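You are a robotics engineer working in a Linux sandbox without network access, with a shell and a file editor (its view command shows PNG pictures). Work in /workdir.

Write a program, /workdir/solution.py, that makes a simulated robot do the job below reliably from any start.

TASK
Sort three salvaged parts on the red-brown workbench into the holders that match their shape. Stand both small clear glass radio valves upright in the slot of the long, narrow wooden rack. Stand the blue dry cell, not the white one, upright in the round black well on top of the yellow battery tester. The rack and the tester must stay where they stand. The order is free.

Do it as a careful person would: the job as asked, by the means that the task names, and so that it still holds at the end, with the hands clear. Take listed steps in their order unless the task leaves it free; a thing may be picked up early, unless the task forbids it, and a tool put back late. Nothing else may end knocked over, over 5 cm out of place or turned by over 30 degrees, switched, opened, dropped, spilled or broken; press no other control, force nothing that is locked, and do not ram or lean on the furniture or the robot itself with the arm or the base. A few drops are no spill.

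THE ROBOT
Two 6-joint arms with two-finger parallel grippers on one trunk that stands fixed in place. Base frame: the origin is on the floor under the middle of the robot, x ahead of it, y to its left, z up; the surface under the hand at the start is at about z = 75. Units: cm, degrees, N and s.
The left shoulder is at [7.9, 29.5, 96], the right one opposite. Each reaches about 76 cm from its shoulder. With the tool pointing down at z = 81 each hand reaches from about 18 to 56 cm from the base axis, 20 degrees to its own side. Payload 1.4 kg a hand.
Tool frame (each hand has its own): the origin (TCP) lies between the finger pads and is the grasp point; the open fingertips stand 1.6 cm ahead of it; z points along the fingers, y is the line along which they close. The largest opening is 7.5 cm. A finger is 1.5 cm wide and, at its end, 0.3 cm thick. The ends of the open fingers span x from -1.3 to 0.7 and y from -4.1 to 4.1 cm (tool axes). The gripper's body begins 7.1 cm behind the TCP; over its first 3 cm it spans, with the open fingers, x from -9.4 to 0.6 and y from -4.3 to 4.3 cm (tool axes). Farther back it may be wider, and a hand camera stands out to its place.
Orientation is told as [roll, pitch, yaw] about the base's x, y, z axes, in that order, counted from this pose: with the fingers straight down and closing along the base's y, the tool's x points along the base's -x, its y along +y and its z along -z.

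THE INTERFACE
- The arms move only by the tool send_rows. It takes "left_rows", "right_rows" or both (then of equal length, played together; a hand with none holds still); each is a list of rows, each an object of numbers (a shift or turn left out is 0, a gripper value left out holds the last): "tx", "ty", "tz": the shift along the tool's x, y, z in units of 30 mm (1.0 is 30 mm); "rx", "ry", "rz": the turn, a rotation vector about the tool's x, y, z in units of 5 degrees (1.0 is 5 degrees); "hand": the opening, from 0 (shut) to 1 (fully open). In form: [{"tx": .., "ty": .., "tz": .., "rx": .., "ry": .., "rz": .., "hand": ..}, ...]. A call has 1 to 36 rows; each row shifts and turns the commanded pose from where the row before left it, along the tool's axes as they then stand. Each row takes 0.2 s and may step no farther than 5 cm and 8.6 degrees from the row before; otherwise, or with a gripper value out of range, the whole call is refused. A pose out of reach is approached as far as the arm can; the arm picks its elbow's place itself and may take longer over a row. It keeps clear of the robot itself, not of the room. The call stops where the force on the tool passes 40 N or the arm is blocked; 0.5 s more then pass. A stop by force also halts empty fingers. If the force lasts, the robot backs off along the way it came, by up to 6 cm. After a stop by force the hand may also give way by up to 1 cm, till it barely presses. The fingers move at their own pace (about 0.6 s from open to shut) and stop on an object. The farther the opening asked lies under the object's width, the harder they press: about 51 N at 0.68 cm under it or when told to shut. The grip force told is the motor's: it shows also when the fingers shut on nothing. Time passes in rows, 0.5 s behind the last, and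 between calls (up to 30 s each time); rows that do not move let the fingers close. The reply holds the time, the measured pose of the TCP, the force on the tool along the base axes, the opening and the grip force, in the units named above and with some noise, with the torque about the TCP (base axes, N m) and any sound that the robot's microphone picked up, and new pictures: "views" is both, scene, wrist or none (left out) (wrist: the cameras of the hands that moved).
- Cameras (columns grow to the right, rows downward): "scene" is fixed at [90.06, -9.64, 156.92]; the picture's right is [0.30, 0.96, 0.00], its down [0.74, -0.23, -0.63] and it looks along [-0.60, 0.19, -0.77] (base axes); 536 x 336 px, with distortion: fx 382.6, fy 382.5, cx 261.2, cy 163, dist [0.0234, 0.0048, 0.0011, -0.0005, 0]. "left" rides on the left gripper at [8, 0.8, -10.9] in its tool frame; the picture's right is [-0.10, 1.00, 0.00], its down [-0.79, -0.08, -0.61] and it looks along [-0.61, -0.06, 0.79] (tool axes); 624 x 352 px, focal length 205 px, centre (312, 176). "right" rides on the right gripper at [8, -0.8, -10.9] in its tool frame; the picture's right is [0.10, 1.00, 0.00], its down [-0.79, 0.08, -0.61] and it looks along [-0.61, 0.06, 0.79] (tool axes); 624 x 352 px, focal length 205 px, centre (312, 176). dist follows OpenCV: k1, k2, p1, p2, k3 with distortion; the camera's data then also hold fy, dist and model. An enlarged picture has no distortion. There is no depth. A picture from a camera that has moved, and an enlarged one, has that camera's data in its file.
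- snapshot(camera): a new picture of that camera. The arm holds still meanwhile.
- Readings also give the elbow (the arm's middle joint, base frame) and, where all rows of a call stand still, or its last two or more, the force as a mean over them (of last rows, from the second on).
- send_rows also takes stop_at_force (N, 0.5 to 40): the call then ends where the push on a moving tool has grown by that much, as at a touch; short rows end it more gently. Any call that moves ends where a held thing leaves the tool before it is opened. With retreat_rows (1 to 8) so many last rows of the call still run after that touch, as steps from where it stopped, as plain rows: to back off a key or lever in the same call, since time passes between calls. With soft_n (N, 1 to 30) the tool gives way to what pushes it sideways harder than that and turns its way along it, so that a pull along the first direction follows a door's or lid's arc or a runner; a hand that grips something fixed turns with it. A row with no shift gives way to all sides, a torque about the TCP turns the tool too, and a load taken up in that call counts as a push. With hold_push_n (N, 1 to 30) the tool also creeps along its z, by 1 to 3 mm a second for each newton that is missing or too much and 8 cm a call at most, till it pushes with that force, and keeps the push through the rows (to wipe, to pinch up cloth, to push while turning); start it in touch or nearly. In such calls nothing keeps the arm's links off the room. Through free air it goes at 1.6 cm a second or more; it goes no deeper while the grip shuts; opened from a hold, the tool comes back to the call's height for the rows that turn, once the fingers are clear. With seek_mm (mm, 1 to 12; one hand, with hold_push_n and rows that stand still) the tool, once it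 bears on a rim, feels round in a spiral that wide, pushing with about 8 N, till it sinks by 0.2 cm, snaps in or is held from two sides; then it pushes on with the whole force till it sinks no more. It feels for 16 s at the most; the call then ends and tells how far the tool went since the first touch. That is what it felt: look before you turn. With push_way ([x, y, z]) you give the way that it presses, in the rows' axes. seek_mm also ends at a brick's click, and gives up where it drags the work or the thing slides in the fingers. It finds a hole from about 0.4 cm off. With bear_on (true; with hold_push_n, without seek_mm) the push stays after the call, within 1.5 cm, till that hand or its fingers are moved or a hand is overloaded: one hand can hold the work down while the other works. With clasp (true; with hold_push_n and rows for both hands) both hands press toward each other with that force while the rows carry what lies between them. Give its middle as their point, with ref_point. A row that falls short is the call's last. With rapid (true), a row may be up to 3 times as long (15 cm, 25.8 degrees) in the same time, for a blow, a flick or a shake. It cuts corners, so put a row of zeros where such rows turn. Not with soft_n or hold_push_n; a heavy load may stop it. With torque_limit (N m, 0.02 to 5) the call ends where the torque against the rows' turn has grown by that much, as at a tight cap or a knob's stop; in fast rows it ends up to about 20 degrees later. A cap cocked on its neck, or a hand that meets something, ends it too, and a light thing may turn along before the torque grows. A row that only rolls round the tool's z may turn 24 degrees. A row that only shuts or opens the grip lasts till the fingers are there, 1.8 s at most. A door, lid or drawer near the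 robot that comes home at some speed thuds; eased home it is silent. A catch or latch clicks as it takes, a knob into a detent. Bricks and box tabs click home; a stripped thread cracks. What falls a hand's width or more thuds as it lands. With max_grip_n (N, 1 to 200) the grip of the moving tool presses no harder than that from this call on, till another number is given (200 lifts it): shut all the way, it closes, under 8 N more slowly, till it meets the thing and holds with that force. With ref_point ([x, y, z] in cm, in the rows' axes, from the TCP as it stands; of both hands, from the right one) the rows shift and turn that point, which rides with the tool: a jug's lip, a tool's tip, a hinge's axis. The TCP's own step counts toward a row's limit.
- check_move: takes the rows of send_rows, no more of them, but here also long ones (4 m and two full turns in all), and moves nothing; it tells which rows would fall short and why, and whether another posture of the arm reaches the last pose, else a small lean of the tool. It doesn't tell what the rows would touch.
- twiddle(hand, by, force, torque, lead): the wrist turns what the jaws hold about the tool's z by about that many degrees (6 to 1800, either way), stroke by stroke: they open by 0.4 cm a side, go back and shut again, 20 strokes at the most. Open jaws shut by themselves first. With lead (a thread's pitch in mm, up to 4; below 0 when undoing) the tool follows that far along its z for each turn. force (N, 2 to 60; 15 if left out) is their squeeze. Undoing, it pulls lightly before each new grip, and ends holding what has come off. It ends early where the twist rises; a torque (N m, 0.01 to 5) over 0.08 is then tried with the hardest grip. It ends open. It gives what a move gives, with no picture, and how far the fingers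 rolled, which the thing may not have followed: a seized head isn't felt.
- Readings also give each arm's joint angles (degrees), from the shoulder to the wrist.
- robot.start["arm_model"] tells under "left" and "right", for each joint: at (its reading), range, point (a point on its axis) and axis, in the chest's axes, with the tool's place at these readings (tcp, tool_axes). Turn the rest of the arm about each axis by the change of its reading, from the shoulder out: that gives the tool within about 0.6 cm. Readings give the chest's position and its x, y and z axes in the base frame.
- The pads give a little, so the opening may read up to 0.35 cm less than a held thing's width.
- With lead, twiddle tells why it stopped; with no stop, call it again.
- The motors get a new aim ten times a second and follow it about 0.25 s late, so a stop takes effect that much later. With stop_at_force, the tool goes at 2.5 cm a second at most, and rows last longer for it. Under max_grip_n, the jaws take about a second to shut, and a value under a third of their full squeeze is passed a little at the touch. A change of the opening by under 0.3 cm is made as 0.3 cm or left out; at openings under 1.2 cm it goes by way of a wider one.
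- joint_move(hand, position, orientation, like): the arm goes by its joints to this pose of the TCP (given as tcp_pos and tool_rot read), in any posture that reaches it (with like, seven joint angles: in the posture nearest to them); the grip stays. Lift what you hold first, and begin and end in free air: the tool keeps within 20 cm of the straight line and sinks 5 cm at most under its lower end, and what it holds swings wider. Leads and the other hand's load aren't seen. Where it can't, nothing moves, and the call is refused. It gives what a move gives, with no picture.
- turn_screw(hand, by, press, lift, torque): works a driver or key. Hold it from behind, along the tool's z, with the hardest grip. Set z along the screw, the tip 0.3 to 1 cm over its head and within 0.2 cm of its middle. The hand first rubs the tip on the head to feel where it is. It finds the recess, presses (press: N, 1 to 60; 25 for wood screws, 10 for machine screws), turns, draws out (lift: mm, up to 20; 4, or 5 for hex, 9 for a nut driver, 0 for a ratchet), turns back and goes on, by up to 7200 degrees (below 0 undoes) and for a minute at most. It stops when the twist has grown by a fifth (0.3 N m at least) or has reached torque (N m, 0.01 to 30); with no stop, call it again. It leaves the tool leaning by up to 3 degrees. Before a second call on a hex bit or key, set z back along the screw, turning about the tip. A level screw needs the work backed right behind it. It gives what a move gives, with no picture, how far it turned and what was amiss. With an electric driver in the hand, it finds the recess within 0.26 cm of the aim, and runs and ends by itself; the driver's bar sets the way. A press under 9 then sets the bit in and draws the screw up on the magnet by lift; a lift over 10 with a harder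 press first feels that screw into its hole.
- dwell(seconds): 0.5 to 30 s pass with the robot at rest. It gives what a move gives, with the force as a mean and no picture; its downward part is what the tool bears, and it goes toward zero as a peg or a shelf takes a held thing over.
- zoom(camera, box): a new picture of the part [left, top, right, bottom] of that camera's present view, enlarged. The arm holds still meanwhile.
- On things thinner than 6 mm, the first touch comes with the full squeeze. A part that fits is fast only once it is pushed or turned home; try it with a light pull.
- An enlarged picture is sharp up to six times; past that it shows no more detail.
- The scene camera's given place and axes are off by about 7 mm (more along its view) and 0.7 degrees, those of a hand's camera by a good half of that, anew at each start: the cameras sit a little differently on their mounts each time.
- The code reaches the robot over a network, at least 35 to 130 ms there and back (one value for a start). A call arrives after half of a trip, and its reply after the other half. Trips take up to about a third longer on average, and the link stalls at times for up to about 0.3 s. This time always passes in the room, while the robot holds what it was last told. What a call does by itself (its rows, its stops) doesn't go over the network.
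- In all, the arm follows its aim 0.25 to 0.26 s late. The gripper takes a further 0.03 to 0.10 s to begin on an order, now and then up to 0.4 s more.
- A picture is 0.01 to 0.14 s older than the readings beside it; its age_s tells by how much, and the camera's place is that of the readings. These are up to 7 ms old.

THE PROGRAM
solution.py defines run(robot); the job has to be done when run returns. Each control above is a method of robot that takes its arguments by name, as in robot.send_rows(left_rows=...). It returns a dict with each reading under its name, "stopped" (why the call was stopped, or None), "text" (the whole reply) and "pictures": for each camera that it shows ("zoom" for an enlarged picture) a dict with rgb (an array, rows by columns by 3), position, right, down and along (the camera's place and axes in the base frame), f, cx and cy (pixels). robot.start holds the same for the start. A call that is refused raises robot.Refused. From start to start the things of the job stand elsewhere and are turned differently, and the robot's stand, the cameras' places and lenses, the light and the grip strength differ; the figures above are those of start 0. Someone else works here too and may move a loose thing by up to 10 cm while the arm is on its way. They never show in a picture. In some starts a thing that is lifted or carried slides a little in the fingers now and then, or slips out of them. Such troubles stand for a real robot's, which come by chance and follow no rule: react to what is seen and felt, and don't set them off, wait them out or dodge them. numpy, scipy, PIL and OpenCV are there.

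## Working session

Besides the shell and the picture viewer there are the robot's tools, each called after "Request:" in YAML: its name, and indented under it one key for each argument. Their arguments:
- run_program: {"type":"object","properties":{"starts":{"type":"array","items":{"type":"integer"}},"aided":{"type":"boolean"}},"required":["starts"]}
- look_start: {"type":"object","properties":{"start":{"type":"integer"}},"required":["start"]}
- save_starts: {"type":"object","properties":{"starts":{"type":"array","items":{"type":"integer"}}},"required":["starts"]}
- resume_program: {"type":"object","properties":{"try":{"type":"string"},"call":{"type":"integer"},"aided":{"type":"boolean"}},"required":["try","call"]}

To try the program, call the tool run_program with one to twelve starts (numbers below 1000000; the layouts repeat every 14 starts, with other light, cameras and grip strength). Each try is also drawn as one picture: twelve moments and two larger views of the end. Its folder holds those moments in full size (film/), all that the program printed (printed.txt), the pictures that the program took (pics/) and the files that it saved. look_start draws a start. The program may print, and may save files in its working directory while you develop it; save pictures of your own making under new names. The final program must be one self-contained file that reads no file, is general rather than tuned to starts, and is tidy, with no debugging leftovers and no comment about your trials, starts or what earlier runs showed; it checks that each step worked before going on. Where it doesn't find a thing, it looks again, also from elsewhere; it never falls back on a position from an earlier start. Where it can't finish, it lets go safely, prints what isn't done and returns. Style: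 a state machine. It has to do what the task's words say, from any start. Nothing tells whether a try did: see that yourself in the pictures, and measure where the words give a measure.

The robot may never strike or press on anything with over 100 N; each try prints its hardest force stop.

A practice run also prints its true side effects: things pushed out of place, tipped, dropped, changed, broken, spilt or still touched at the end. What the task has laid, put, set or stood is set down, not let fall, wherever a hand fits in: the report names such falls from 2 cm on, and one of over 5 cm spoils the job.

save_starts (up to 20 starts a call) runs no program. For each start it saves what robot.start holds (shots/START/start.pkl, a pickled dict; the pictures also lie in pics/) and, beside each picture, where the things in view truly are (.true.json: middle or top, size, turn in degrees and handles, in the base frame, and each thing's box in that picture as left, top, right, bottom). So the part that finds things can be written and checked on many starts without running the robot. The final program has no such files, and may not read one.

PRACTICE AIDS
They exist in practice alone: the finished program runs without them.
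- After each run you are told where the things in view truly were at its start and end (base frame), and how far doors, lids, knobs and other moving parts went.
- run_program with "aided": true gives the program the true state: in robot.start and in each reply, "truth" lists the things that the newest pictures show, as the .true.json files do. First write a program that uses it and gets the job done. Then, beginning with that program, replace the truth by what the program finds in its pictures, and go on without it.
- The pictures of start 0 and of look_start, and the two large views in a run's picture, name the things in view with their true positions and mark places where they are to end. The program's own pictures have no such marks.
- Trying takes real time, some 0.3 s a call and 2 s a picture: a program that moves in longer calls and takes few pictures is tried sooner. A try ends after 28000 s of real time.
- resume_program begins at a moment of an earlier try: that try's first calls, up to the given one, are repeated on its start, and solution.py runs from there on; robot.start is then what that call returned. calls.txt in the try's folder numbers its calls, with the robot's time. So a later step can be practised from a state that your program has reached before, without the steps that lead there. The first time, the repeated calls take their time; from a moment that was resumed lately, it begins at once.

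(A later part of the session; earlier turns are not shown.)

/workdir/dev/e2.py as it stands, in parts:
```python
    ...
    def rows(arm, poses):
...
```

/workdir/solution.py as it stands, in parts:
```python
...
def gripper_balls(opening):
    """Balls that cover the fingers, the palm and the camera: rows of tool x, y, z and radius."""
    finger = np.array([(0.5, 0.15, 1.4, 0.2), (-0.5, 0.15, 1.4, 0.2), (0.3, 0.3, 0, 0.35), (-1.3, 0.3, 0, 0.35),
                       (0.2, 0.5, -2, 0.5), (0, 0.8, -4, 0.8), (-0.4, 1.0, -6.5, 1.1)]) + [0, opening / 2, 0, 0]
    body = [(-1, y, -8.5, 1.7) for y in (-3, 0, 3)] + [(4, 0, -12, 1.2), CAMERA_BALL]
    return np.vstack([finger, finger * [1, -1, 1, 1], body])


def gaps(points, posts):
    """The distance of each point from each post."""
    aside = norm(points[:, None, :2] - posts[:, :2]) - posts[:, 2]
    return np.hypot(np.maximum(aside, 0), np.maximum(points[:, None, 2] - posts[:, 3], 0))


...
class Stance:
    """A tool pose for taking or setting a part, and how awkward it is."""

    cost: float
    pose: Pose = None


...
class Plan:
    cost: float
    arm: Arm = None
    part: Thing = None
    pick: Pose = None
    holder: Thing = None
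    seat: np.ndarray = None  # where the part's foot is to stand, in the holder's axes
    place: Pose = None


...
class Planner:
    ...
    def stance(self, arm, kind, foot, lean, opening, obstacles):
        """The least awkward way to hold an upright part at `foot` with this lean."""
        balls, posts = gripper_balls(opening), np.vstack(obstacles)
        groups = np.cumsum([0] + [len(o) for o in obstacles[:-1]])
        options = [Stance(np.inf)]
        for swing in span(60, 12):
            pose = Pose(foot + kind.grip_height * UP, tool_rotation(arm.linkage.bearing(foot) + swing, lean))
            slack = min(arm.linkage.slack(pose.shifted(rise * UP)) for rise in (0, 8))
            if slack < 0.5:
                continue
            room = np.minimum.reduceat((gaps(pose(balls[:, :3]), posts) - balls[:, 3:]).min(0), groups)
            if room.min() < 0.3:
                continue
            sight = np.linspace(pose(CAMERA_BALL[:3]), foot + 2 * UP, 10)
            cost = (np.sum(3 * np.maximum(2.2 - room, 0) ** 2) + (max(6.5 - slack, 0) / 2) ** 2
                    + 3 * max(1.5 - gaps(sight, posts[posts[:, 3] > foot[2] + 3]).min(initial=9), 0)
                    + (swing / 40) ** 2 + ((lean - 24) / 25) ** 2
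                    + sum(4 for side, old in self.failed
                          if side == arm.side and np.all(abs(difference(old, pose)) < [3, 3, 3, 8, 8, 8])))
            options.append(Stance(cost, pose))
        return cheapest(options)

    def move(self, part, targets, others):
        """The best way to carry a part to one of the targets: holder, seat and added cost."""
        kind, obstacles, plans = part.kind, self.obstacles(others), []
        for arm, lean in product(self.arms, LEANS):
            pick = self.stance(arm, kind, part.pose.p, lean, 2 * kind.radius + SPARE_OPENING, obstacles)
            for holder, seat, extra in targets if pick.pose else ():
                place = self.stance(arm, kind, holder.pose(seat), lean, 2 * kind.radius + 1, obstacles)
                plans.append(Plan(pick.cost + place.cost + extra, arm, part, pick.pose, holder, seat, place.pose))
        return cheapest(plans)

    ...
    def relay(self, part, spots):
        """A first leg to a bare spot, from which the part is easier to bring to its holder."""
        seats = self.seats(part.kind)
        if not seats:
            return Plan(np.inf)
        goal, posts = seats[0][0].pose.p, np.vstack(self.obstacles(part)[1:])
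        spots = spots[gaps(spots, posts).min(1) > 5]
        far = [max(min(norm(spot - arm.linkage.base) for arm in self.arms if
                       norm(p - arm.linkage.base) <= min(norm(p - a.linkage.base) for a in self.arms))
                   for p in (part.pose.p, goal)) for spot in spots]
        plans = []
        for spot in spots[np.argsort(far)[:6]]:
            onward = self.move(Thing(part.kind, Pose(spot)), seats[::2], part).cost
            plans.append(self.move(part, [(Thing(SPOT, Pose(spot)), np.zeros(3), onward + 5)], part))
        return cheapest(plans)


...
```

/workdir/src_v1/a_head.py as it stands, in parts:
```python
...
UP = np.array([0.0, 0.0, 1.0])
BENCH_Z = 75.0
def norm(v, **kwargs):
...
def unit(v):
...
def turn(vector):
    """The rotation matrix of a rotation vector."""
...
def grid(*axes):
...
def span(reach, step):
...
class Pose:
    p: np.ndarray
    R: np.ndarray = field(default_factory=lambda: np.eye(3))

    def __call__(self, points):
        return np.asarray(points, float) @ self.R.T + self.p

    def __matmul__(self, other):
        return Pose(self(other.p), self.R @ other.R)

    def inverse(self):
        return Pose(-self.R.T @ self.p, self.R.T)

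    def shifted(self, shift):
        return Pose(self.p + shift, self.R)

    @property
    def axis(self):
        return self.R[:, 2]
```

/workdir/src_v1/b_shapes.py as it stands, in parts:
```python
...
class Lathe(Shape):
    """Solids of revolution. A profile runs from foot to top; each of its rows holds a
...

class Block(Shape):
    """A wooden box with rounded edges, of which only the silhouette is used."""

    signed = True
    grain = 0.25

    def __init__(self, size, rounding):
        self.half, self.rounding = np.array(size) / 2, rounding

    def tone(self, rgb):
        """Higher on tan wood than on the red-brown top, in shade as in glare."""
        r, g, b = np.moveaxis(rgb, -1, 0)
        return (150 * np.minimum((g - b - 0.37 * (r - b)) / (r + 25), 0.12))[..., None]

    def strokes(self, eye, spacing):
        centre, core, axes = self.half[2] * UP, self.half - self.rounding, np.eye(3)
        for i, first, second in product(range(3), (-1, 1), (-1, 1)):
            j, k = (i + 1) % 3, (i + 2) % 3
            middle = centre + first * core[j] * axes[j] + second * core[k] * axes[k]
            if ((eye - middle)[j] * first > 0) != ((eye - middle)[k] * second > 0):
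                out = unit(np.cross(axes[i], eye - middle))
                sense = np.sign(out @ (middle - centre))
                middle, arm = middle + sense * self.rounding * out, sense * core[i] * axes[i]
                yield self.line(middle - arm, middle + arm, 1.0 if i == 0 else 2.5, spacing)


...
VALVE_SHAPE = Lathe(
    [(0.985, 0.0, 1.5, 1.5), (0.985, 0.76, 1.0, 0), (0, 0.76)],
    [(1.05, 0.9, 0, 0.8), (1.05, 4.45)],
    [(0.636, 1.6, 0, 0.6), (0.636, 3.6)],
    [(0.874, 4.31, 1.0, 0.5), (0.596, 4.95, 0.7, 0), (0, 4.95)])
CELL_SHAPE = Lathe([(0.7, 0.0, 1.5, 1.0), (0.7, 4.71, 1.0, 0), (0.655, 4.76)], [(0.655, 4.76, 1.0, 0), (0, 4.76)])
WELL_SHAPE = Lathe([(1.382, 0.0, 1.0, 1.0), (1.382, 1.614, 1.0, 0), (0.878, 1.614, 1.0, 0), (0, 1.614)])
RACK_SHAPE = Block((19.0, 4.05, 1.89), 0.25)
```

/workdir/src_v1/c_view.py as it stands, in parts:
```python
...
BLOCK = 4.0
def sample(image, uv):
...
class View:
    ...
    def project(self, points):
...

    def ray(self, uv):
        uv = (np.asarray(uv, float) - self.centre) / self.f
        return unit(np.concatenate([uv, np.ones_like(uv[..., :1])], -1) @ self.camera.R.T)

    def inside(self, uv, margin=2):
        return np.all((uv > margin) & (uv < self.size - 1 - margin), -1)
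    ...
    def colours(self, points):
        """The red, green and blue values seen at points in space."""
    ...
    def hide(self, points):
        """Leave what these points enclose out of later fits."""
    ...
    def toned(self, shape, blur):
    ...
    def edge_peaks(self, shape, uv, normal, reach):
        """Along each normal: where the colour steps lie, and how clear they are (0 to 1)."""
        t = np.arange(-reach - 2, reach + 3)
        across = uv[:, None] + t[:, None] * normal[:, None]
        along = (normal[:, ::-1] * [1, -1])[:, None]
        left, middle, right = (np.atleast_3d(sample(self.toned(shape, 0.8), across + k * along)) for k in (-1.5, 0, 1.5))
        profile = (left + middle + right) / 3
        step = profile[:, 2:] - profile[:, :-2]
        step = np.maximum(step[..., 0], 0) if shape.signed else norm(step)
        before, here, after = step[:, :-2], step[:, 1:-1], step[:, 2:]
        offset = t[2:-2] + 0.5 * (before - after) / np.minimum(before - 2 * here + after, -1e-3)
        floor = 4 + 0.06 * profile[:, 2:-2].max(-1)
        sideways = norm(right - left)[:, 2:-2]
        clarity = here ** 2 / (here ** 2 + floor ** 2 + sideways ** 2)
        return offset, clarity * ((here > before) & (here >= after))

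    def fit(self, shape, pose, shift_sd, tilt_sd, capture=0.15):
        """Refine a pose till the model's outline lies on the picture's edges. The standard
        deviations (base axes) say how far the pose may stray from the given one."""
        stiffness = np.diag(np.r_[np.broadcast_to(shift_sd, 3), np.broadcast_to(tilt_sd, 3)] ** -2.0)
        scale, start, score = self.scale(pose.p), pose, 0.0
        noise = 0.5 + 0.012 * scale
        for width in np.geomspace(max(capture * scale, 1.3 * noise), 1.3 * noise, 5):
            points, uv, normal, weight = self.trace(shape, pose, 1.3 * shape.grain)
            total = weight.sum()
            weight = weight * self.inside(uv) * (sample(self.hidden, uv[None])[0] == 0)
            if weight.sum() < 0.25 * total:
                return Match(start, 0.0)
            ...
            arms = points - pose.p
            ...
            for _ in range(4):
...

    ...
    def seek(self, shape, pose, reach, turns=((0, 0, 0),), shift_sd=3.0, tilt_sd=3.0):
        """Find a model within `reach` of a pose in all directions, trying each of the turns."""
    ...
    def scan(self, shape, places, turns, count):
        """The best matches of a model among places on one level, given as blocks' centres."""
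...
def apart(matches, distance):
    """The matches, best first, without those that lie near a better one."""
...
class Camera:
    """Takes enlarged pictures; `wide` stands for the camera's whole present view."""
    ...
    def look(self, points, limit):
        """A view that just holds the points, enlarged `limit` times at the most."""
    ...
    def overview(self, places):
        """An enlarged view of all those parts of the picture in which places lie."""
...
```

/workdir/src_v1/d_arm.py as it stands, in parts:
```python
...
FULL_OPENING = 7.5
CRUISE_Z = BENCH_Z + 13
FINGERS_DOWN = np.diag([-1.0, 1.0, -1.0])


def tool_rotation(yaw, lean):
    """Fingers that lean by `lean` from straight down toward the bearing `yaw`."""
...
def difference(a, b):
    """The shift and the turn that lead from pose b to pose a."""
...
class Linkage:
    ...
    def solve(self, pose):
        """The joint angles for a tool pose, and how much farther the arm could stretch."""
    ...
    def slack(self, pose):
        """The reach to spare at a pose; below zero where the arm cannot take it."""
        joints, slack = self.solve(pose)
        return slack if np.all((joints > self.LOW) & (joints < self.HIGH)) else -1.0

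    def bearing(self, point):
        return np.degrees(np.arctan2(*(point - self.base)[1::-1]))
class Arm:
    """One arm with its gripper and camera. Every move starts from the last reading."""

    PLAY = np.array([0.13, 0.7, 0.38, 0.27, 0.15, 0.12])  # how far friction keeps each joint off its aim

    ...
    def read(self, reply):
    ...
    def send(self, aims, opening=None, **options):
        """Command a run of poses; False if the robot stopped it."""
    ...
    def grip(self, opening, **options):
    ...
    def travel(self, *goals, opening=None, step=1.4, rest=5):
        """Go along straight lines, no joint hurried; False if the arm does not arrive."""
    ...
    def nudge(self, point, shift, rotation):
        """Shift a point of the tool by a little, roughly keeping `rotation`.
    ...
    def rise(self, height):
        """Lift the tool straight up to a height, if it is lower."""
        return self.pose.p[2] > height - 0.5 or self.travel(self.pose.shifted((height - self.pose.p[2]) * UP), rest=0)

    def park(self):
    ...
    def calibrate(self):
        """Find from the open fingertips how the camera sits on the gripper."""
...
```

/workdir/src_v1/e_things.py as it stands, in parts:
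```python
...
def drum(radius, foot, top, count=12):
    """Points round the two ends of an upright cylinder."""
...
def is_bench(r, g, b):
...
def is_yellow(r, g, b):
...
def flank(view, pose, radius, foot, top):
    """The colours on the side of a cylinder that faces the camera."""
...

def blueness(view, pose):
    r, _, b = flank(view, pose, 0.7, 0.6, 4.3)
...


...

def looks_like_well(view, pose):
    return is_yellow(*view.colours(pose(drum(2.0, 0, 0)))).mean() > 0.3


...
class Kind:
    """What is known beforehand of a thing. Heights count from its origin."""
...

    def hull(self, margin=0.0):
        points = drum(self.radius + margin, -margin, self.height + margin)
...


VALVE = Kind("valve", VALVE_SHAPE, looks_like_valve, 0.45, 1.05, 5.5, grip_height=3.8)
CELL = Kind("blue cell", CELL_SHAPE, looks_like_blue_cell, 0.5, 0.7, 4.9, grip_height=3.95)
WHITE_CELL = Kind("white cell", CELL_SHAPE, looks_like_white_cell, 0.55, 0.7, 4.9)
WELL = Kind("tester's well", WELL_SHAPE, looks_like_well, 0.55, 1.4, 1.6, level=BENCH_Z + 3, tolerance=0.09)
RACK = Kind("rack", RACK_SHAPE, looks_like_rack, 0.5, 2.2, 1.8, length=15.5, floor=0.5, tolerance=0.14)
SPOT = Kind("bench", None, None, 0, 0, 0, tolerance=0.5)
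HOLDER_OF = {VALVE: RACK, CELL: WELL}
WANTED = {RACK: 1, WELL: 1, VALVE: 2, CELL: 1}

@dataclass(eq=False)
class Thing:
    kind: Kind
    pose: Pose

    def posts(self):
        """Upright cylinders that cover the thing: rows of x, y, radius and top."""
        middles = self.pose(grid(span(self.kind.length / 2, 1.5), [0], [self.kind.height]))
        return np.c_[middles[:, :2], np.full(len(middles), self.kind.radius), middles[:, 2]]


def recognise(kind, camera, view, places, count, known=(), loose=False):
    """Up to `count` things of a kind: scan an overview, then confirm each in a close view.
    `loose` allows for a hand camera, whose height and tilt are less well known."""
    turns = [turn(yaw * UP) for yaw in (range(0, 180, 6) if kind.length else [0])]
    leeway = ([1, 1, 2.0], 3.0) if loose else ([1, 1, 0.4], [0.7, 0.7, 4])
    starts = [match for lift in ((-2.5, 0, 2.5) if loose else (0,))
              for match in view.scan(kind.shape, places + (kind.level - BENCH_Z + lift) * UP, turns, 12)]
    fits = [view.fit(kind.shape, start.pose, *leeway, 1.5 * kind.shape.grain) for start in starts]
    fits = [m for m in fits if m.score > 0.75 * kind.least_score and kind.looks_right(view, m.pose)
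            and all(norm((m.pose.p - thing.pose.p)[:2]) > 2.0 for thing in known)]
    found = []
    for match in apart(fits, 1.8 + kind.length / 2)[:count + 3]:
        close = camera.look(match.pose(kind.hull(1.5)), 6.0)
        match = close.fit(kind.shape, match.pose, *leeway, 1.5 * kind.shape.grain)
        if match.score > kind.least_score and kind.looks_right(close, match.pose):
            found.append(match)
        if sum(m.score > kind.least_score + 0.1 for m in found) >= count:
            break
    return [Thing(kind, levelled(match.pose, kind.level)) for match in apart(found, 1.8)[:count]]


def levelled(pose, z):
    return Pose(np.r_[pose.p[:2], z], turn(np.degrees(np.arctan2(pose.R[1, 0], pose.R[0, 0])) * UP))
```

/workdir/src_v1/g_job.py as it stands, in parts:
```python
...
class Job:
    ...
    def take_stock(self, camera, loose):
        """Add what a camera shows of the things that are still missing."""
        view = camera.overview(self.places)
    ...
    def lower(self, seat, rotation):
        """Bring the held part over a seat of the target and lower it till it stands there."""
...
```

```bash
cd /workdir; python3 - <<'E'
import re
def sub(f,a,b,n=1):
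    s=open('src/'+f).read(); assert s.count(a)>=1,(f,a); assert n!=1 or s.count(a)==1,(f,a,s.count(a)); open('src/'+f,'w').write(s.replace(a,b))
# shapes
sub('b_shapes.py','''class Block(Shape):''','''class Sunk(Shape):
    """What shows of a model that stands `depth` deep in a holder."""

    def __init__(self, shape, depth):
        self.shape, self.depth = shape, depth

    def strokes(self, eye, spacing):
        return (rows[rows[:, 2] > self.depth] for rows in self.shape.strokes(eye, spacing))


class Block(Shape):''')
s=open('src/b_shapes.py').read()
s=s[:s.index('CELL_SHAPE =')]+'''CELL_SHAPE = Lathe(
    [(0.7, 0.1, 1.5, 1.0), (0.7, 4.79, 1.0, 0), (0.62, 4.86)],
    [(0.62, 4.86, 1.0, 0), (0, 4.86)],
    [(0.22, 4.86, 2.0, 2.0), (0.22, 5.02, 2.0, 0), (0, 5.02)])
'''+s[s.index('WELL_SHAPE ='):]
open('src/b_shapes.py','w').write(s)
# view
sub('c_view.py','''    def ray(self, uv):
        uv = (np.asarray(uv, float) - self.centre) / self.f
        return unit(np.concatenate([uv, np.ones_like(uv[..., :1])], -1) @ self.camera.R.T)

''','')
sub('c_view.py','''        left, middle, right = (np.atleast_3d(sample(self.toned(shape, 0.8), across + k * along)) for k in (-1.5, 0, 1.5))
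''','''        image = self.toned(shape, 0.8)
        left, middle, right = (np.atleast_3d(sample(image, across + k * along)) for k in (-1.5, 0, 1.5))
''')
sub('c_view.py','''        deviations (base axes) say''','''        deviations say''')
# arm
sub('d_arm.py','[0.13, 0.7, 0.38, 0.27, 0.15, 0.12]','[0.18, 0.75, 0.38, 0.33, 0.24, 0.16]')
sub('d_arm.py','''FINGERS_DOWN = np.diag([-1.0, 1.0, -1.0])
''','''FINGERS_DOWN = np.diag([-1.0, 1.0, -1.0])
HAND_CAMERA = (8.0, 0.0, -10.9)
''')
sub('d_arm.py','''        joints, slack = self.solve(pose)
        return slack if np.all((joints > self.LOW) & (joints < self.HIGH)) else -1.0
''','''        joints, slack = self.solve(pose)
        clear_of_trunk = min(pose.p[0] - 18, pose(HAND_CAMERA)[0] - 13) > self.base[0]
        return slack if clear_of_trunk and np.all((joints > self.LOW) & (joints < self.HIGH)) else -1.0
''')
sub('d_arm.py','''        return self.pose.p[2] > height - 0.5 or self.travel(self.pose.shifted((height - self.pose.p[2]) * UP), rest=0)
''','''        lack = height - self.pose.p[2]
        return lack < 0.5 or self.travel(self.pose.shifted(lack * UP), rest=0)

    def descend(self, goal):
        """Go over a pose without losing height, then down to it."""
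        return self.travel(goal.shifted(max(self.pose.p[2] - goal.p[2], 0) * UP), goal, rest=8)
''')
# things
s=open('src/e_things.py').read()
a,b=s.index('def blueness'),s.index('def looks_like_well')
s=s[:a]+'''def ground_red(view, pose):
    return np.percentile(view.colours(pose(drum(2.0, 0, 0)))[0], 70) + 1


def looks_like_valve(view, pose):
    """A valve's base is darker than the bench around it."""
    return np.median(flank(view, pose, 1.0, 0.2, 0.6)[0]) < 0.75 * ground_red(view, pose)


def looks_like_blue_cell(view, pose):
    """The lighter a cell's wrap looks, the bluer it has to be."""
    r, _, b = flank(view, pose, 0.7, 0.6, 4.3)
    lightness = np.percentile(r, 30) / ground_red(view, pose)
    return np.percentile((b - r) / (b + r + 1), 85) > 0.3 * (lightness - 0.45)


def looks_like_white_cell(view, pose):
    return not looks_like_blue_cell(view, pose)


'''+s[b:]
a,b=s.index('VALVE = Kind'),s.index('HOLDER_OF =')
s=s[:a]+'''VALVE = Kind("valve", VALVE_SHAPE, looks_like_valve, 0.45, 1.05, 5.5, grip_height=3.8)
CELL = Kind("blue cell", CELL_SHAPE, looks_like_blue_cell, 0.5, 0.7, 5.0, grip_height=4.05)
WHITE_CELL = Kind("white cell", CELL_SHAPE, looks_like_white_cell, 0.55, 0.7, 5.0)
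WELL = Kind("tester's well", WELL_SHAPE, looks_like_well, 0.55, 1.4, 1.6, level=BENCH_Z + 3, tolerance=0.09)
RACK = Kind("rack", RACK_SHAPE, looks_like_rack, 0.55, 2.2, 1.8, length=15.5, floor=0.5, tolerance=0.18)
BARE_SPOT = Kind("bench", None, None, 0, 0, 0, tolerance=0.5)
'''+s[b:]
s=s.replace('''    def hull(self, margin=0.0):''','''    @property
    def depth(self):
        return self.height - self.floor

    def hull(self, margin=0.0):''')
a=s.index('@dataclass(eq=False)\nclass Thing')
s=s[:a]+'''@dataclass(eq=False)
class Thing:
    kind: Kind
    pose: Pose
    body: tuple = ()  # posts that cover what it stands on

    def posts(self):
        """Upright cylinders that cover the thing: rows of x, y, radius and top."""
        middles = self.pose(grid(span(self.kind.length / 2, 1.5), [0], [self.kind.height]))
        return np.array([*((x, y, self.kind.radius, top) for x, y, top in middles), *self.body])

    def encloses(self, point):
        """Whether a point lies over this holder's opening."""
        x, y, _ = self.pose.inverse()(point)
        return np.hypot(max(abs(x) - self.kind.length / 2, 0), y) < self.kind.radius - 0.6


def levelled(pose, z):
    return Pose(np.r_[pose.p[:2], z], turn(np.degrees(np.arctan2(pose.R[1, 0], pose.R[0, 0])) * UP))


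def tester_body(view, well):
    """Posts that cover the yellow case around the well."""
    offsets = grid(span(9, 1.5), span(9, 1.5), [0])
    points = well(offsets[norm(offsets) < 9.5])
    return tuple((x, y, 0.8, WELL.level + 0.5) for x, y, _ in points[is_yellow(*view.colours(points))])


def recognise(kind, camera, view, places, count, known):
    """Up to `count` things of a kind, away from those known: scan an overview, then confirm
    each in a close view. A hand camera's height and tilt are less sure than a fixed one's."""
    turns = [turn(yaw * UP) for yaw in (range(0, 180, 6) if kind.length else [0])]
    if isinstance(camera, Arm):
        lifts, leeway, distance = (-2.5, 0, 2.5), ([1, 1, 2.0], 3.0), 4.0
    else:
        lifts, leeway, distance = (0,), ([1, 1, 0.4], [0.7, 0.7, 4]), 2.0
    starts = [match for lift in lifts
              for match in view.scan(kind.shape, places + (kind.level - BENCH_Z + lift) * UP, turns, 12)]
    fits = [view.fit(kind.shape, start.pose, *leeway, 1.5 * kind.shape.grain) for start in starts]
    fits = [m for m in fits if m.score > 0.75 * kind.least_score and kind.looks_right(view, m.pose)
            and all(norm((m.pose.p - thing.pose.p)[:2]) > distance for thing in known)]
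    found = []
    for match in apart(fits, 1.8 + kind.length / 2)[:count + 3]:
        close = camera.look(match.pose(kind.hull(1.5)), 6.0)
        match = close.fit(kind.shape, match.pose, *leeway, 1.5 * kind.shape.grain)
        if match.score > kind.least_score and kind.looks_right(close, match.pose):
            found.append(match)
        if sum(m.score > kind.least_score + 0.1 for m in found) >= count:
            break
    return [Thing(kind, levelled(m.pose, kind.level), tester_body(view, m.pose) if kind is WELL else ())
            for m in apart(found, 1.8)[:count]]


def sight(arm, kind, pose, reach, blind_spots=()):
    """The pose of a thing within reach of where it is expected, by a hand camera; else None."""
    view = arm.look(pose(kind.hull(reach)))
    for points in blind_spots:
        view.hide(points)
    turns = grid([0], [0], [-4, 0, 4] if kind.length else [0])
    match = view.seek(kind.shape, pose, reach, turns)
    return match.pose if match.score > 0.9 * kind.least_score and kind.looks_right(view, match.pose) else None


def stands(camera, kind, pose, reach, depth):
    """Whether a camera shows a part upright near a pose, its foot `depth` deep in a holder."""
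    view = camera.look(pose(kind.hull(reach)), 4.0)
    match = view.seek(Sunk(kind.shape, depth), pose, reach, shift_sd=0.5, tilt_sd=5.0)
    least = kind.least_score + (-0.05 if isinstance(camera, Arm) else 0.05)
    return match.score > least and match.pose.axis @ UP > 0.94
'''
open('src/e_things.py','w').write(s)
E
cat > src/f_plan.py <<'E'


# ---------------------------------------------------------------- choosing arm, lean and seat

LEANS = (20, 25, 30, 35, 40, 44, 48, 52, 56)
SPARE_OPENING = 2.6
SHARED_REACH = np.array([48.0, 0.0, BENCH_Z])  # where both arms work well


def gripper_balls(opening):
    """Balls that cover the fingers, the palm and the camera: rows of tool x, y, z and radius."""
    finger = np.array([(0.5, 0.15, 1.4, 0.2), (-0.5, 0.15, 1.4, 0.2), (0.3, 0.3, 0, 0.35), (-1.3, 0.3, 0, 0.35),
                       (0.2, 0.5, -2, 0.5), (0, 0.8, -4, 0.8), (-0.4, 1.0, -6.5, 1.1)]) + [0, opening / 2, 0, 0]
    body = [(-1, y, -8.5, 1.7) for y in (-3, 0, 3)] + [(4, 0, -12, 1.2), (*HAND_CAMERA, 2.4)]
    return np.vstack([finger, finger * [1, -1, 1, 1], body])


def gaps(points, posts):
    """The distance of each point from each post."""
    aside = norm(points[:, None, :2] - posts[:, :2]) - posts[:, 2]
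    return np.hypot(np.maximum(aside, 0), np.maximum(points[:, None, 2] - posts[:, 3], 0))


def lookout(arm, pose, target, height):
    """A pose over `pose` from which the hand camera has the target well in view: drawn back,
    or where the arm has no room for that, leaning less."""
    ahead = unit(pose.axis * [1, 1, 0])
    for less in range(0, 40, 8):
        raised = Pose(np.r_[pose.p[:2], height], pose.R @ turn([0, less, 0]))
        ray, steepest = target - raised(HAND_CAMERA), np.arccos(-raised.axis[2]) + np.radians(10)
        drawn = raised.shifted(-ahead * np.clip(-ray[2] * np.tan(steepest) - ray @ ahead, 0, 14))
        if arm.linkage.slack(drawn) > 0:
            return drawn
    return Pose(raised.p, pose.R)


@dataclass
class Stance:
    """A tool pose for taking or setting a part, and how awkward it is."""

    cost: float = np.inf
    pose: Pose = None


@dataclass(eq=False)
class Move:
    """One part's way from where it stands to a seat."""

    cost: float = np.inf
    arm: Arm = None
    part: Thing = None
    pick: Pose = None
    holder: Thing = None
    seat: np.ndarray = None  # where the part's foot is to stand, in the holder's axes
    place: Pose = None
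    confirmed: bool = False

    def result(self):
        return Thing(self.part.kind, Pose(self.holder.pose(self.seat)))


def cheapest(options):
    return min(options, key=lambda option: option.cost, default=Move())


class Planner:
    """Plans among `things`. `shunned` holds arms with the poses at which they had trouble."""

    def __init__(self, arms, things, bare, shunned):
        self.arms, self.things, self.bare, self.shunned = arms, things, bare, shunned

    def obstacles(self, part):
        bench = np.array([[0, 0, 1e3, BENCH_Z]])
        return [bench] + [thing.posts() for thing in self.things if thing is not part]

    def stance(self, arm, kind, foot, lean, opening, obstacles):
        """The least awkward way to hold an upright part at `foot` with this lean."""
        balls, posts = gripper_balls(opening), np.vstack(obstacles)
        groups = np.cumsum([0] + [len(o) for o in obstacles[:-1]])
        options = [Stance()]
        for swing in span(60, 12):
            pose = Pose(foot + kind.grip_height * UP, tool_rotation(arm.linkage.bearing(foot) + swing, lean))
            slack = min(arm.linkage.slack(pose.shifted(rise * UP)) for rise in (0, 8))
            if slack < 0.5:
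                continue
            room = np.minimum.reduceat((gaps(pose(balls[:, :3]), posts) - balls[:, 3:]).min(0), groups)
            if room.min() < 0.3:
                continue
            line_of_sight = np.linspace(pose(HAND_CAMERA), foot + 2 * UP, 10)
            cost = (np.sum(3 * np.maximum(2.2 - room, 0) ** 2)
                    + 3 * max(1.5 - gaps(line_of_sight, posts[posts[:, 3] > foot[2] + 4]).min(initial=9), 0)
                    + (max(6.5 - slack, 0) / 2) ** 2 + (swing / 40) ** 2 + ((lean - 24) / 25) ** 2
                    + 4 * (arm.linkage.slack(pose.shifted([-2, 0, 0])) < 0)
                    + 4 * sum(other is arm and np.all(abs(difference(old, pose)) < [3, 3, 3, 8, 8, 8])
                              for other, old in self.shunned))
            options.append(Stance(cost, pose))
        return cheapest(options)

    def transfer(self, part, targets, obstacles):
        """The best way to carry a part to one of the targets: holder, seat and added cost."""
        kind, moves = part.kind, []
        for arm, lean in product(self.arms, LEANS):
            pick = self.stance(arm, kind, part.pose.p, lean, 2 * kind.radius + SPARE_OPENING, obstacles)
            for holder, seat, extra in targets if pick.pose else ():
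                place = self.stance(arm, kind, holder.pose(seat), lean, 2 * kind.radius + 1, obstacles)
                moves.append(Move(pick.cost + place.cost + extra, arm, part, pick.pose, holder, seat, place.pose))
        return cheapest(moves)

    def seats(self, kind):
        """The free seats of the holder for this kind of part, as targets."""
        seats = []
        for holder in (thing for thing in self.things if thing.kind is HOLDER_OF[kind]):
            taken = [thing.pose.p for thing in self.things if thing.kind is kind and holder.encloses(thing.pose.p)]
            for along in span(6, 1.5) if holder.kind.length else [0.0]:
                seat = np.array([along, 0, holder.kind.floor])
                room = min((norm(holder.pose(seat) - p) for p in taken), default=np.inf)
                if room > 4.2:
                    seats.append((holder, seat, 0.1 * abs(abs(along) - 3) + 0.3 * max(7 - room, 0)))
        return seats

    def spots(self, part, near):
        """Bare spots among the things, and so well on the bench; the nearest to a point first."""
        outline = cv2.convexHull(np.float32([thing.pose.p[:2] for thing in self.things]))
        among = [cv2.pointPolygonTest(outline, (x, y), True) > -2 for x, y, _ in self.bare]
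        posts = np.vstack(self.obstacles(part)[1:] + [part.posts()])
        return sorted(self.bare[among & (gaps(self.bare, posts).min(1) > 5)], key=lambda spot: norm(spot - near))

    def direct(self, part):
        return self.transfer(part, self.seats(part.kind), self.obstacles(part))

    def relay(self, part):
        """A first leg to a bare spot, from which the part is easier to bring to its holder."""
        seats, obstacles, moves = self.seats(part.kind), self.obstacles(part), []
        for spot in self.spots(part, SHARED_REACH)[:8] if seats else ():
            onward = self.transfer(Thing(part.kind, Pose(spot)), seats[::2], obstacles).cost
            moves.append(self.transfer(part, [(Thing(BARE_SPOT, Pose(spot)), np.zeros(3), onward + 5)], obstacles))
        return cheapest(moves)

    def best(self, parts):
        move = cheapest(self.direct(part) for part in parts)
        return move if move.cost < 14 else cheapest([move] + [self.relay(part) for part in parts])
E
cat > src/g_load.py <<'E'


# ---------------------------------------------------------------- a part in the hand

class Load:
    """A gripped part. `held` is its pose in the tool frame."""

    FINGER = np.array([(0.9, -0.1, 1.8), (0.9, 0.5, 1.8), (0.9, 2.2, -6.5), (-3, -0.1, -2), (-7, -0.1, -6.5)])

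    def __init__(self, arm, kind, seen):
        """The pads centre and square the part that was `seen` between them."""
        self.arm, self.kind = arm, kind
        seen = arm.pose.inverse() @ seen
        axis = unit(seen.axis * [1, 0, 1])
        foot = seen(kind.grip_height * UP) * [1, 0, 1] - kind.grip_height * axis
        self.held = self.taken = Pose(foot, np.c_[np.cross([0, 1, 0], axis), [0, 1, 0], axis])

    @property
    def pose(self):
        return self.arm.pose @ self.held

    def present(self):
        return abs(self.arm.opening - 2 * self.kind.radius + 0.1) < 0.45

    def merit(self, match):
        """A tilt in the fingers is believed only on clear evidence."""
        tilt = np.degrees(np.arcsin(min(norm(np.cross(match.pose.axis, self.taken.axis)), 1)))
        return match.score - min(0.012 * tilt, 0.16)

    def watch(self, sunk=0.0):
        """Follow the part if it slides or tilts; `sunk` is how much of it a holder hides."""
        view, shape = self.arm.look(self.pose(self.kind.hull(1.0))), self.kind.shape
        view.camera = self.arm.true_mount
        match = view.fit(Sunk(shape, sunk) if sunk > 0 else shape, self.held, 0.08, 0.7, 0.12)
        if sunk <= 0:
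            reach, tilts = (0.8, span(12, 6)) if match.score > 0.5 else (1.8, span(36, 6))
            fresh = [view.seek(shape, self.held, reach, grid([0], turns, [0]), [1, 0.2, 1], [1, 3, 1])
                     for turns in ([0], tilts[tilts != 0])]
            match = max([match, *fresh], key=lambda m: self.merit(m) + 0.04 * (m is match))
        if match.score > 0.8 * self.kind.least_score:
            self.held = match.pose

    def blind_spots(self):
        """What the fingers and the part hide from the hand camera."""
        finger = self.FINGER + [0, self.arm.opening / 2, 0]
        return [self.arm.pose(finger), self.arm.pose(finger * [1, -1, 1]), self.pose(self.kind.hull(0.12))]


class Descent:
    """A load on its way down to a seat. `height` and `miss` tell where its foot is seen, over
    the rim and beside the seat; `pressed` is how far it has been pushed without following."""

    MOST_STEPS = 70

    def __init__(self, load, holder, seat, rotation):
        self.load, self.arm, self.kind = load, load.arm, holder.kind
        self.holder, self.rotation = holder.pose, rotation
        self.mouth = np.r_[seat[:2], holder.kind.height]
        self.bias = np.zeros(3)  # what contact has shown the camera to be off by
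        self.height, self.miss, self.pressed, self.steps = 2.5, np.zeros(2), 0.0, 0

    @property
    def foot(self):
        return self.load.pose.p + self.bias

    @property
    def blocked(self):
        return self.pressed > 0.55

    @property
    def entered(self):
        return self.height < -0.15 and norm(self.miss) < 0.6

    def upright(self):
        """The tool rotation nearest to the planned one at which the part stands upright."""
        lean = np.cross(self.rotation @ self.load.held.axis, self.holder.axis)
        return turn(unit(lean) * max(np.degrees(np.arcsin(min(norm(lean), 1))) - 1.5, 0)) @ self.rotation

    def hover(self):
        self.rotation = self.upright()
        goal = Pose(self.holder(self.mouth + self.height * UP) - self.rotation @ self.load.held.p, self.rotation)
        return self.arm.descend(goal) and self.measure(0.0)

    def step(self, drop, centre):
        """Lower the foot, or raise it, centring it meanwhile if so told. False on trouble."""
        self.steps += 1
        shift = self.holder.R @ np.r_[-self.miss * centre, -drop]
        moved = self.arm.nudge(self.foot, shift, self.upright() if centre else self.arm.pose.R)
        return moved and self.measure(drop) and self.steps < self.MOST_STEPS

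    def measure(self, drop):
        if not self.load.present():
            return False
        self.load.watch(max(drop, 0) - self.height + 0.15 if self.kind.depth else 0.0)
        if self.kind.shape and not self.watch_holder() and self.height > -0.5:
            return False
        x, y, height = self.holder.inverse()(self.foot) - self.mouth
        self.miss = np.array([x - np.clip(x, -1, 1) if self.kind.length else x, y])
        self.pressed = max(self.pressed + drop - (self.height - height) - 0.08, 0) if drop > 0 else 0.0
        self.height = height
        return True

    def watch_holder(self):
        view, shape = self.arm.look(self.holder(self.kind.hull(1.0))), self.kind.shape
        for points in self.load.blind_spots():
            view.hide(points)
        match = view.fit(shape, self.holder, 0.4, 1.0, 3 * shape.grain)
        fresh = view.seek(shape, self.holder, 1.0, shift_sd=1.0, tilt_sd=2.0)
        match = fresh if fresh.score > match.score + 0.04 else match
        if match.score > 0.75 * self.kind.least_score:
            self.holder = match.pose
        return self.holder is match.pose

    def learn_from_rim(self):
        """A foot that looks centred but rests on the rim is nearer or farther than it looks."""
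        ray = unit(self.foot - self.arm.pose(HAND_CAMERA))
        self.bias += ray * np.clip(self.height / max(-ray @ self.holder.axis, 0.4), -0.17, 0.17)
E
git rm -q src/g_job.py 2>/dev/null; rm -f src/g_job.py
cat > src/h_job.py <<'E'


# ---------------------------------------------------------------- the state machine

GRIP_FORCE = 15
GATE = 0.4  # the height over the rim at which a part is centred
CLEAR = 0.17  # under this height it may touch the rim, and would drag the holder sideways
MOST_SETBACKS = 12


class State(Enum):
    SURVEY = auto()
    SEARCH = auto()
    PLAN = auto()
    APPROACH = auto()
    STRADDLE = auto()
    GRASP = auto()
    CARRY = auto()
    HOVER = auto()
    ALIGN = auto()
    SINK = auto()
    BACK_OFF = auto()
    PUT_BACK = auto()
    RELEASE = auto()
    CHECK = auto()
    FINISH = auto()
    END = auto()


class Job:
    """Each state is the method of its name, which returns the state that follows."""

    def __init__(self, robot):
        self.robot = robot
        self.arms = [Arm(robot, side) for side in ("left", "right")]
        self.scene = Camera(robot, "scene")
        places = grid(np.arange(14, 84, BLOCK), span(64, BLOCK), [BENCH_Z])
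        self.places = places[np.min([norm((places - arm.linkage.base)[:, :2]) for arm in self.arms], 0) < 76]
        self.bare = self.places[:0]
        self.holders, self.loose, self.bystanders = [], [], []
        self.phantoms = []  # things that a hand camera did not find where they were thought to be
        self.made = []  # moves that ended in a holder
        self.shunned, self.setbacks = [], 0
        self.move = self.seen = self.load = self.descent = self.refuges = None

    def run(self):
        state = State.SURVEY
        while state is not State.END:
            try:
                state = getattr(self, state.name.lower())()
            except self.robot.Refused as refusal:
                print(f"The robot refused a step in {state.name}: {refusal}")
                state = self.setback() if self.setbacks < 2 * MOST_SETBACKS else State.END
        for kind, holder in HOLDER_OF.items():
            if self.undone(kind):
                print(f"Not done: {self.undone(kind)} x {kind.name} not seen standing in the {holder.name}.")

    def setback(self, pose=None):
        """Count a step that failed, shun its pose from now on, and go on from a safe state."""
        self.setbacks += 1
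        if pose is not None:
            self.shunned.append((self.move.arm, pose))
        if self.load and self.load.present():
            return State.PUT_BACK
        return State.RELEASE if self.descent else State.SURVEY

    # ---- finding things and planning

    def undone(self, kind):
        return WANTED[kind] - sum(move.confirmed and move.part.kind is kind for move in self.made)

    def missing(self, kind):
        return self.undone(kind) - sum(thing.kind is kind for thing in self.holders + self.loose)

    def placed(self):
        return [move.result() for move in self.made]

    def planner(self):
        things = self.holders + self.loose + self.placed() + self.bystanders
        return Planner(self.arms, things, self.bare, self.shunned)

    def park(self, but=None):
        for arm in self.arms:
            if arm is not but:
                arm.park()

    def take_stock(self, camera, excluded=()):
        """Add what a camera shows of the things that are still missing."""
        view = camera.overview(self.places)
        for kind in (kind for kind in WANTED if self.missing(kind) > 0):
            known = [thing for thing in (*self.loose, *self.placed(), *excluded) if thing.kind is kind]
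            for thing in recognise(kind, camera, view, self.places, self.missing(kind), known):
                (self.loose if kind in HOLDER_OF else self.holders).append(thing)
                for move in self.made:
                    move.holder = thing if move.holder.kind is kind else move.holder
        return view

    def refute(self, thing):
        self.phantoms.append(thing)
        self.holders = [holder for holder in self.holders if holder is not thing]
        return self.setback()

    def survey(self):
        """Find the holders and the loose parts with the scene camera."""
        self.load, self.loose = None, []
        if self.setbacks > MOST_SETBACKS or not any(self.undone(kind) for kind in HOLDER_OF):
            return State.FINISH
        self.park()
        view = self.take_stock(self.scene, self.phantoms)
        self.bystanders = recognise(WHITE_CELL, self.scene, view, self.places, 1, self.loose + self.placed())
        bench = np.array([is_bench(*view.colours(place + drum(3.5, 0, 0))).mean() for place in self.places])
        self.bare = self.places[(bench > 0.9) & view.inside(view.project(self.places), 40)]
        return State.SEARCH if any(self.missing(kind) > 0 for kind in WANTED) else State.PLAN

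    def search(self):
        """Look over the bench with the hand cameras for what the scene camera missed."""
        for bearing, arm in product((-25, 15, -60), self.arms):
            if any(self.missing(kind) > 0 for kind in WANTED):
                self.park(but=arm)
                yaw = bearing * arm.sign
                arm.travel(Pose(arm.linkage.base + turn(yaw * UP) @ [35, 0, 1], tool_rotation(yaw, 22)),
                           opening=FULL_OPENING, step=2.0, rest=10)
                self.take_stock(arm)
        return State.PLAN

    def plan(self):
        """Choose the next move. A seat is free again once its part has turned up elsewhere."""
        self.made = [move for move in self.made if move.confirmed or self.missing(move.part.kind) > 0]
        self.move = self.planner().best(self.loose)
        if self.move.cost < np.inf:
            return State.APPROACH
        self.phantoms = []
        self.setbacks += MOST_SETBACKS // 2
        return self.setback()

    # ---- taking a part

    def approach(self):
        """Bring the hand camera to the part and find it, telling it from a twin nearby."""
        arm, part = self.move.arm, self.move.part
        self.park(but=arm)
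        goal = lookout(arm, self.move.pick, part.pose.p, CRUISE_Z)
        if not arm.travel(goal, opening=2 * part.kind.radius + SPARE_OPENING, rest=8):
            return self.setback(self.move.pick)
        arm.calibrate()
        self.seen = sight(arm, part.kind, part.pose, 4.0)
        for twin in self.loose + self.placed() + self.bystanders:
            offset = part.pose.p - twin.pose.p
            if twin.kind.shape is part.kind.shape and 0 < norm(offset) < 11:
                if self.seen:
                    self.seen = sight(arm, part.kind, self.seen.shifted(offset), 1.5) or self.seen
                else:
                    self.seen = sight(arm, part.kind, part.pose.shifted(2.5 * unit(offset)), 2.5)
        return State.STRADDLE if self.seen else self.refute(part)

    def straddle(self):
        """Steer the open fingers down along the part till its grip point lies between them."""
        arm, kind, pick = self.move.arm, self.move.part.kind, self.move.pick
        moved = arm.descend(Pose(self.seen((kind.height + 2.6) * UP), pick.R))
        for step in range(10):
            self.seen = sight(arm, kind, self.seen, 1.0 if step else 2.0) if moved else None
            if not self.seen:
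                break
            offset = self.seen(kind.grip_height * UP) - arm.pose.p
            aside, along = offset @ arm.pose.R[:, 1], offset @ self.seen.axis
            if max(abs(aside) / 0.13, abs(along) / 0.22, norm(offset) / 0.35) < (1 if step < 7 else 1.7):
                return State.GRASP
            across = offset - along * self.seen.axis
            descent = max(along, -2.2 if norm(across) < 0.7 else 0)
            moved = arm.nudge(arm.pose.p, across + descent * self.seen.axis, pick.R)
        return self.setback(pick)

    def grasp(self):
        arm, part = self.move.arm, self.move.part
        load = Load(arm, part.kind, self.seen)
        arm.grip(0, max_grip_n=GRIP_FORCE)
        if not load.present():
            arm.grip(2 * part.kind.radius + SPARE_OPENING)
            return self.setback(self.move.pick)
        self.load, self.refuges = load, [self.seen.p, *self.planner().spots(part, part.pose.p)[:3]]
        return State.CARRY

    # ---- carrying it and setting it down

    def carry(self):
        """Lift the part over all that stands, bring it to the holder and find that."""
        move, load, arm = self.move, self.load, self.move.arm
        route = np.linspace(move.pick.p, move.place.p, 20)[:, :2]
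        tops = [top for thing in self.placed() for x, y, _, top in thing.posts() if norm(route - (x, y)).min() < 16]
        floor = max(tops + [BENCH_Z + VALVE.height]) + 2.8 + max(self.seen.p[2] - BENCH_Z, 0)
        if not (arm.nudge(arm.pose.p, UP, move.pick.R) and arm.rise(floor + load.kind.grip_height) and load.present()):
            return self.setback()
        load.watch()
        for higher in (0, 4):
            height = floor + higher + max(arm.pose.p[2] - load.pose.p[2], load.kind.grip_height)
            if not (arm.travel(lookout(arm, move.place, move.result().pose.p, height), rest=8) and load.present()):
                return self.setback(move.place if load.present() else None)
            load.watch()
            kind, pose = move.holder.kind, move.holder.pose
            pose = sight(arm, kind, pose, 4.0 + higher / 2, load.blind_spots()) if kind.shape else pose
            if pose:
                self.descent = Descent(load, Thing(kind, pose), move.seat, move.place.R)
                return State.HOVER
        return self.refute(move.holder)

    def proceed(self, went_well, state):
        return state if went_well else self.setback(self.move.place)

    def hover(self):
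        """Hold the part upright over its seat."""
        return self.proceed(self.descent.hover(), State.ALIGN if self.descent.kind.depth else State.SINK)

    def align(self):
        """Bring its foot to just over the rim and centre it there."""
        d = self.descent
        if d.height > GATE + 0.25 and not d.blocked:
            return self.proceed(d.step(min(d.height - GATE, 1.0), centre=True), State.ALIGN)
        if norm(d.miss) < d.kind.tolerance or d.entered:
            return State.SINK
        if d.height < CLEAR or d.blocked:
            return State.BACK_OFF
        return self.proceed(d.step(min(d.height - GATE + 0.1, 0.0), centre=True), State.ALIGN)

    def sink(self):
        """Lower it step by step till it bears on something."""
        d, depth = self.descent, self.descent.kind.depth
        if not depth:
            return State.RELEASE if d.blocked else self.proceed(d.step(0.45, centre=d.height > 1.5), State.SINK)
        if d.blocked or d.height < -depth - 0.25:
            return State.RELEASE if d.entered and d.height < -0.55 * depth else State.BACK_OFF
        if d.entered:
            drop = 0.55 if d.height > 0.5 - depth else 0.35
            return self.proceed(d.step(drop, centre=norm(d.miss) > 1.3 * d.kind.tolerance), State.SINK)
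        if norm(d.miss) > 2 * d.kind.tolerance:
            return State.BACK_OFF
        return self.proceed(d.step(max(d.height, 0.1) + 0.3, centre=d.height > CLEAR), State.SINK)

    def back_off(self):
        """Lift it straight off the rim for another try."""
        d = self.descent
        if d.blocked and abs(d.height) < 0.4 and norm(d.miss) < 2 * d.kind.tolerance:
            d.learn_from_rim()
        return self.proceed(d.step(-max(GATE - d.height, 0.3) - d.pressed, centre=False), State.ALIGN)

    def put_back(self):
        """Head for the bench: where the part was taken from, else another bare spot."""
        arm, pick = self.move.arm, self.move.pick
        arm.rise(CRUISE_Z + 1)
        spot = self.refuges.pop(0) if self.refuges else self.seen.p
        rotation = turn((arm.linkage.bearing(spot) - arm.linkage.bearing(pick.p)) * UP) @ pick.R
        self.descent = Descent(self.load, Thing(BARE_SPOT, Pose(spot)), np.zeros(3), rotation)
        if self.refuges is not None and spot is self.seen.p and False:
            pass
        return State.HOVER

    def release(self):
        """Ease off, open the fingers and draw them up off the part."""
        d, arm = self.descent, self.move.arm
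        self.seen, self.load, self.descent = self.load.pose, None, None
        arm.send([arm.pose.shifted(0.8 * d.pressed * UP)] * 2)
        arm.grip(2 * self.move.part.kind.radius + 1.2)
        arm.travel(arm.pose.shifted(4.2 * UP))
        if d.kind is BARE_SPOT:
            return State.SURVEY
        self.move.seat = d.holder.inverse()(self.seen.p) * [1, 0, 0] + d.kind.floor * UP
        self.made.append(self.move)
        return State.CHECK

    # ---- checking and ending

    def inspect(self, move):
        """Whether a part stands in its seat, by the scene camera or else by a hand camera."""
        part, depth = move.result(), move.holder.kind.depth
        self.park()
        if stands(self.scene, part.kind, part.pose, 2.0, depth):
            return True
        move.arm.travel(lookout(move.arm, move.place, part.pose.p, CRUISE_Z + 1), opening=FULL_OPENING, rest=8)
        holder = sight(move.arm, move.holder.kind, move.holder.pose, 4.0)
        return bool(holder) and stands(move.arm, part.kind, Pose(holder(move.seat)), 1.5, depth)

    def check(self):
        """See that the part just set stands in its seat; after the last one, that all still do."""
        move = self.move
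        move.confirmed = stands(move.arm, move.part.kind, self.seen, 1.0, move.holder.kind.depth) or self.inspect(move)
        if len(self.made) == sum(WANTED[kind] for kind in HOLDER_OF):
            for earlier in self.made[:-1]:
                earlier.confirmed = self.inspect(earlier)
        return State.SURVEY if move.confirmed else self.setback(move.place)

    def finish(self):
        self.park()
        return State.END


def run(robot):
    Job(robot).run()
E
```

```text
(no output)
```

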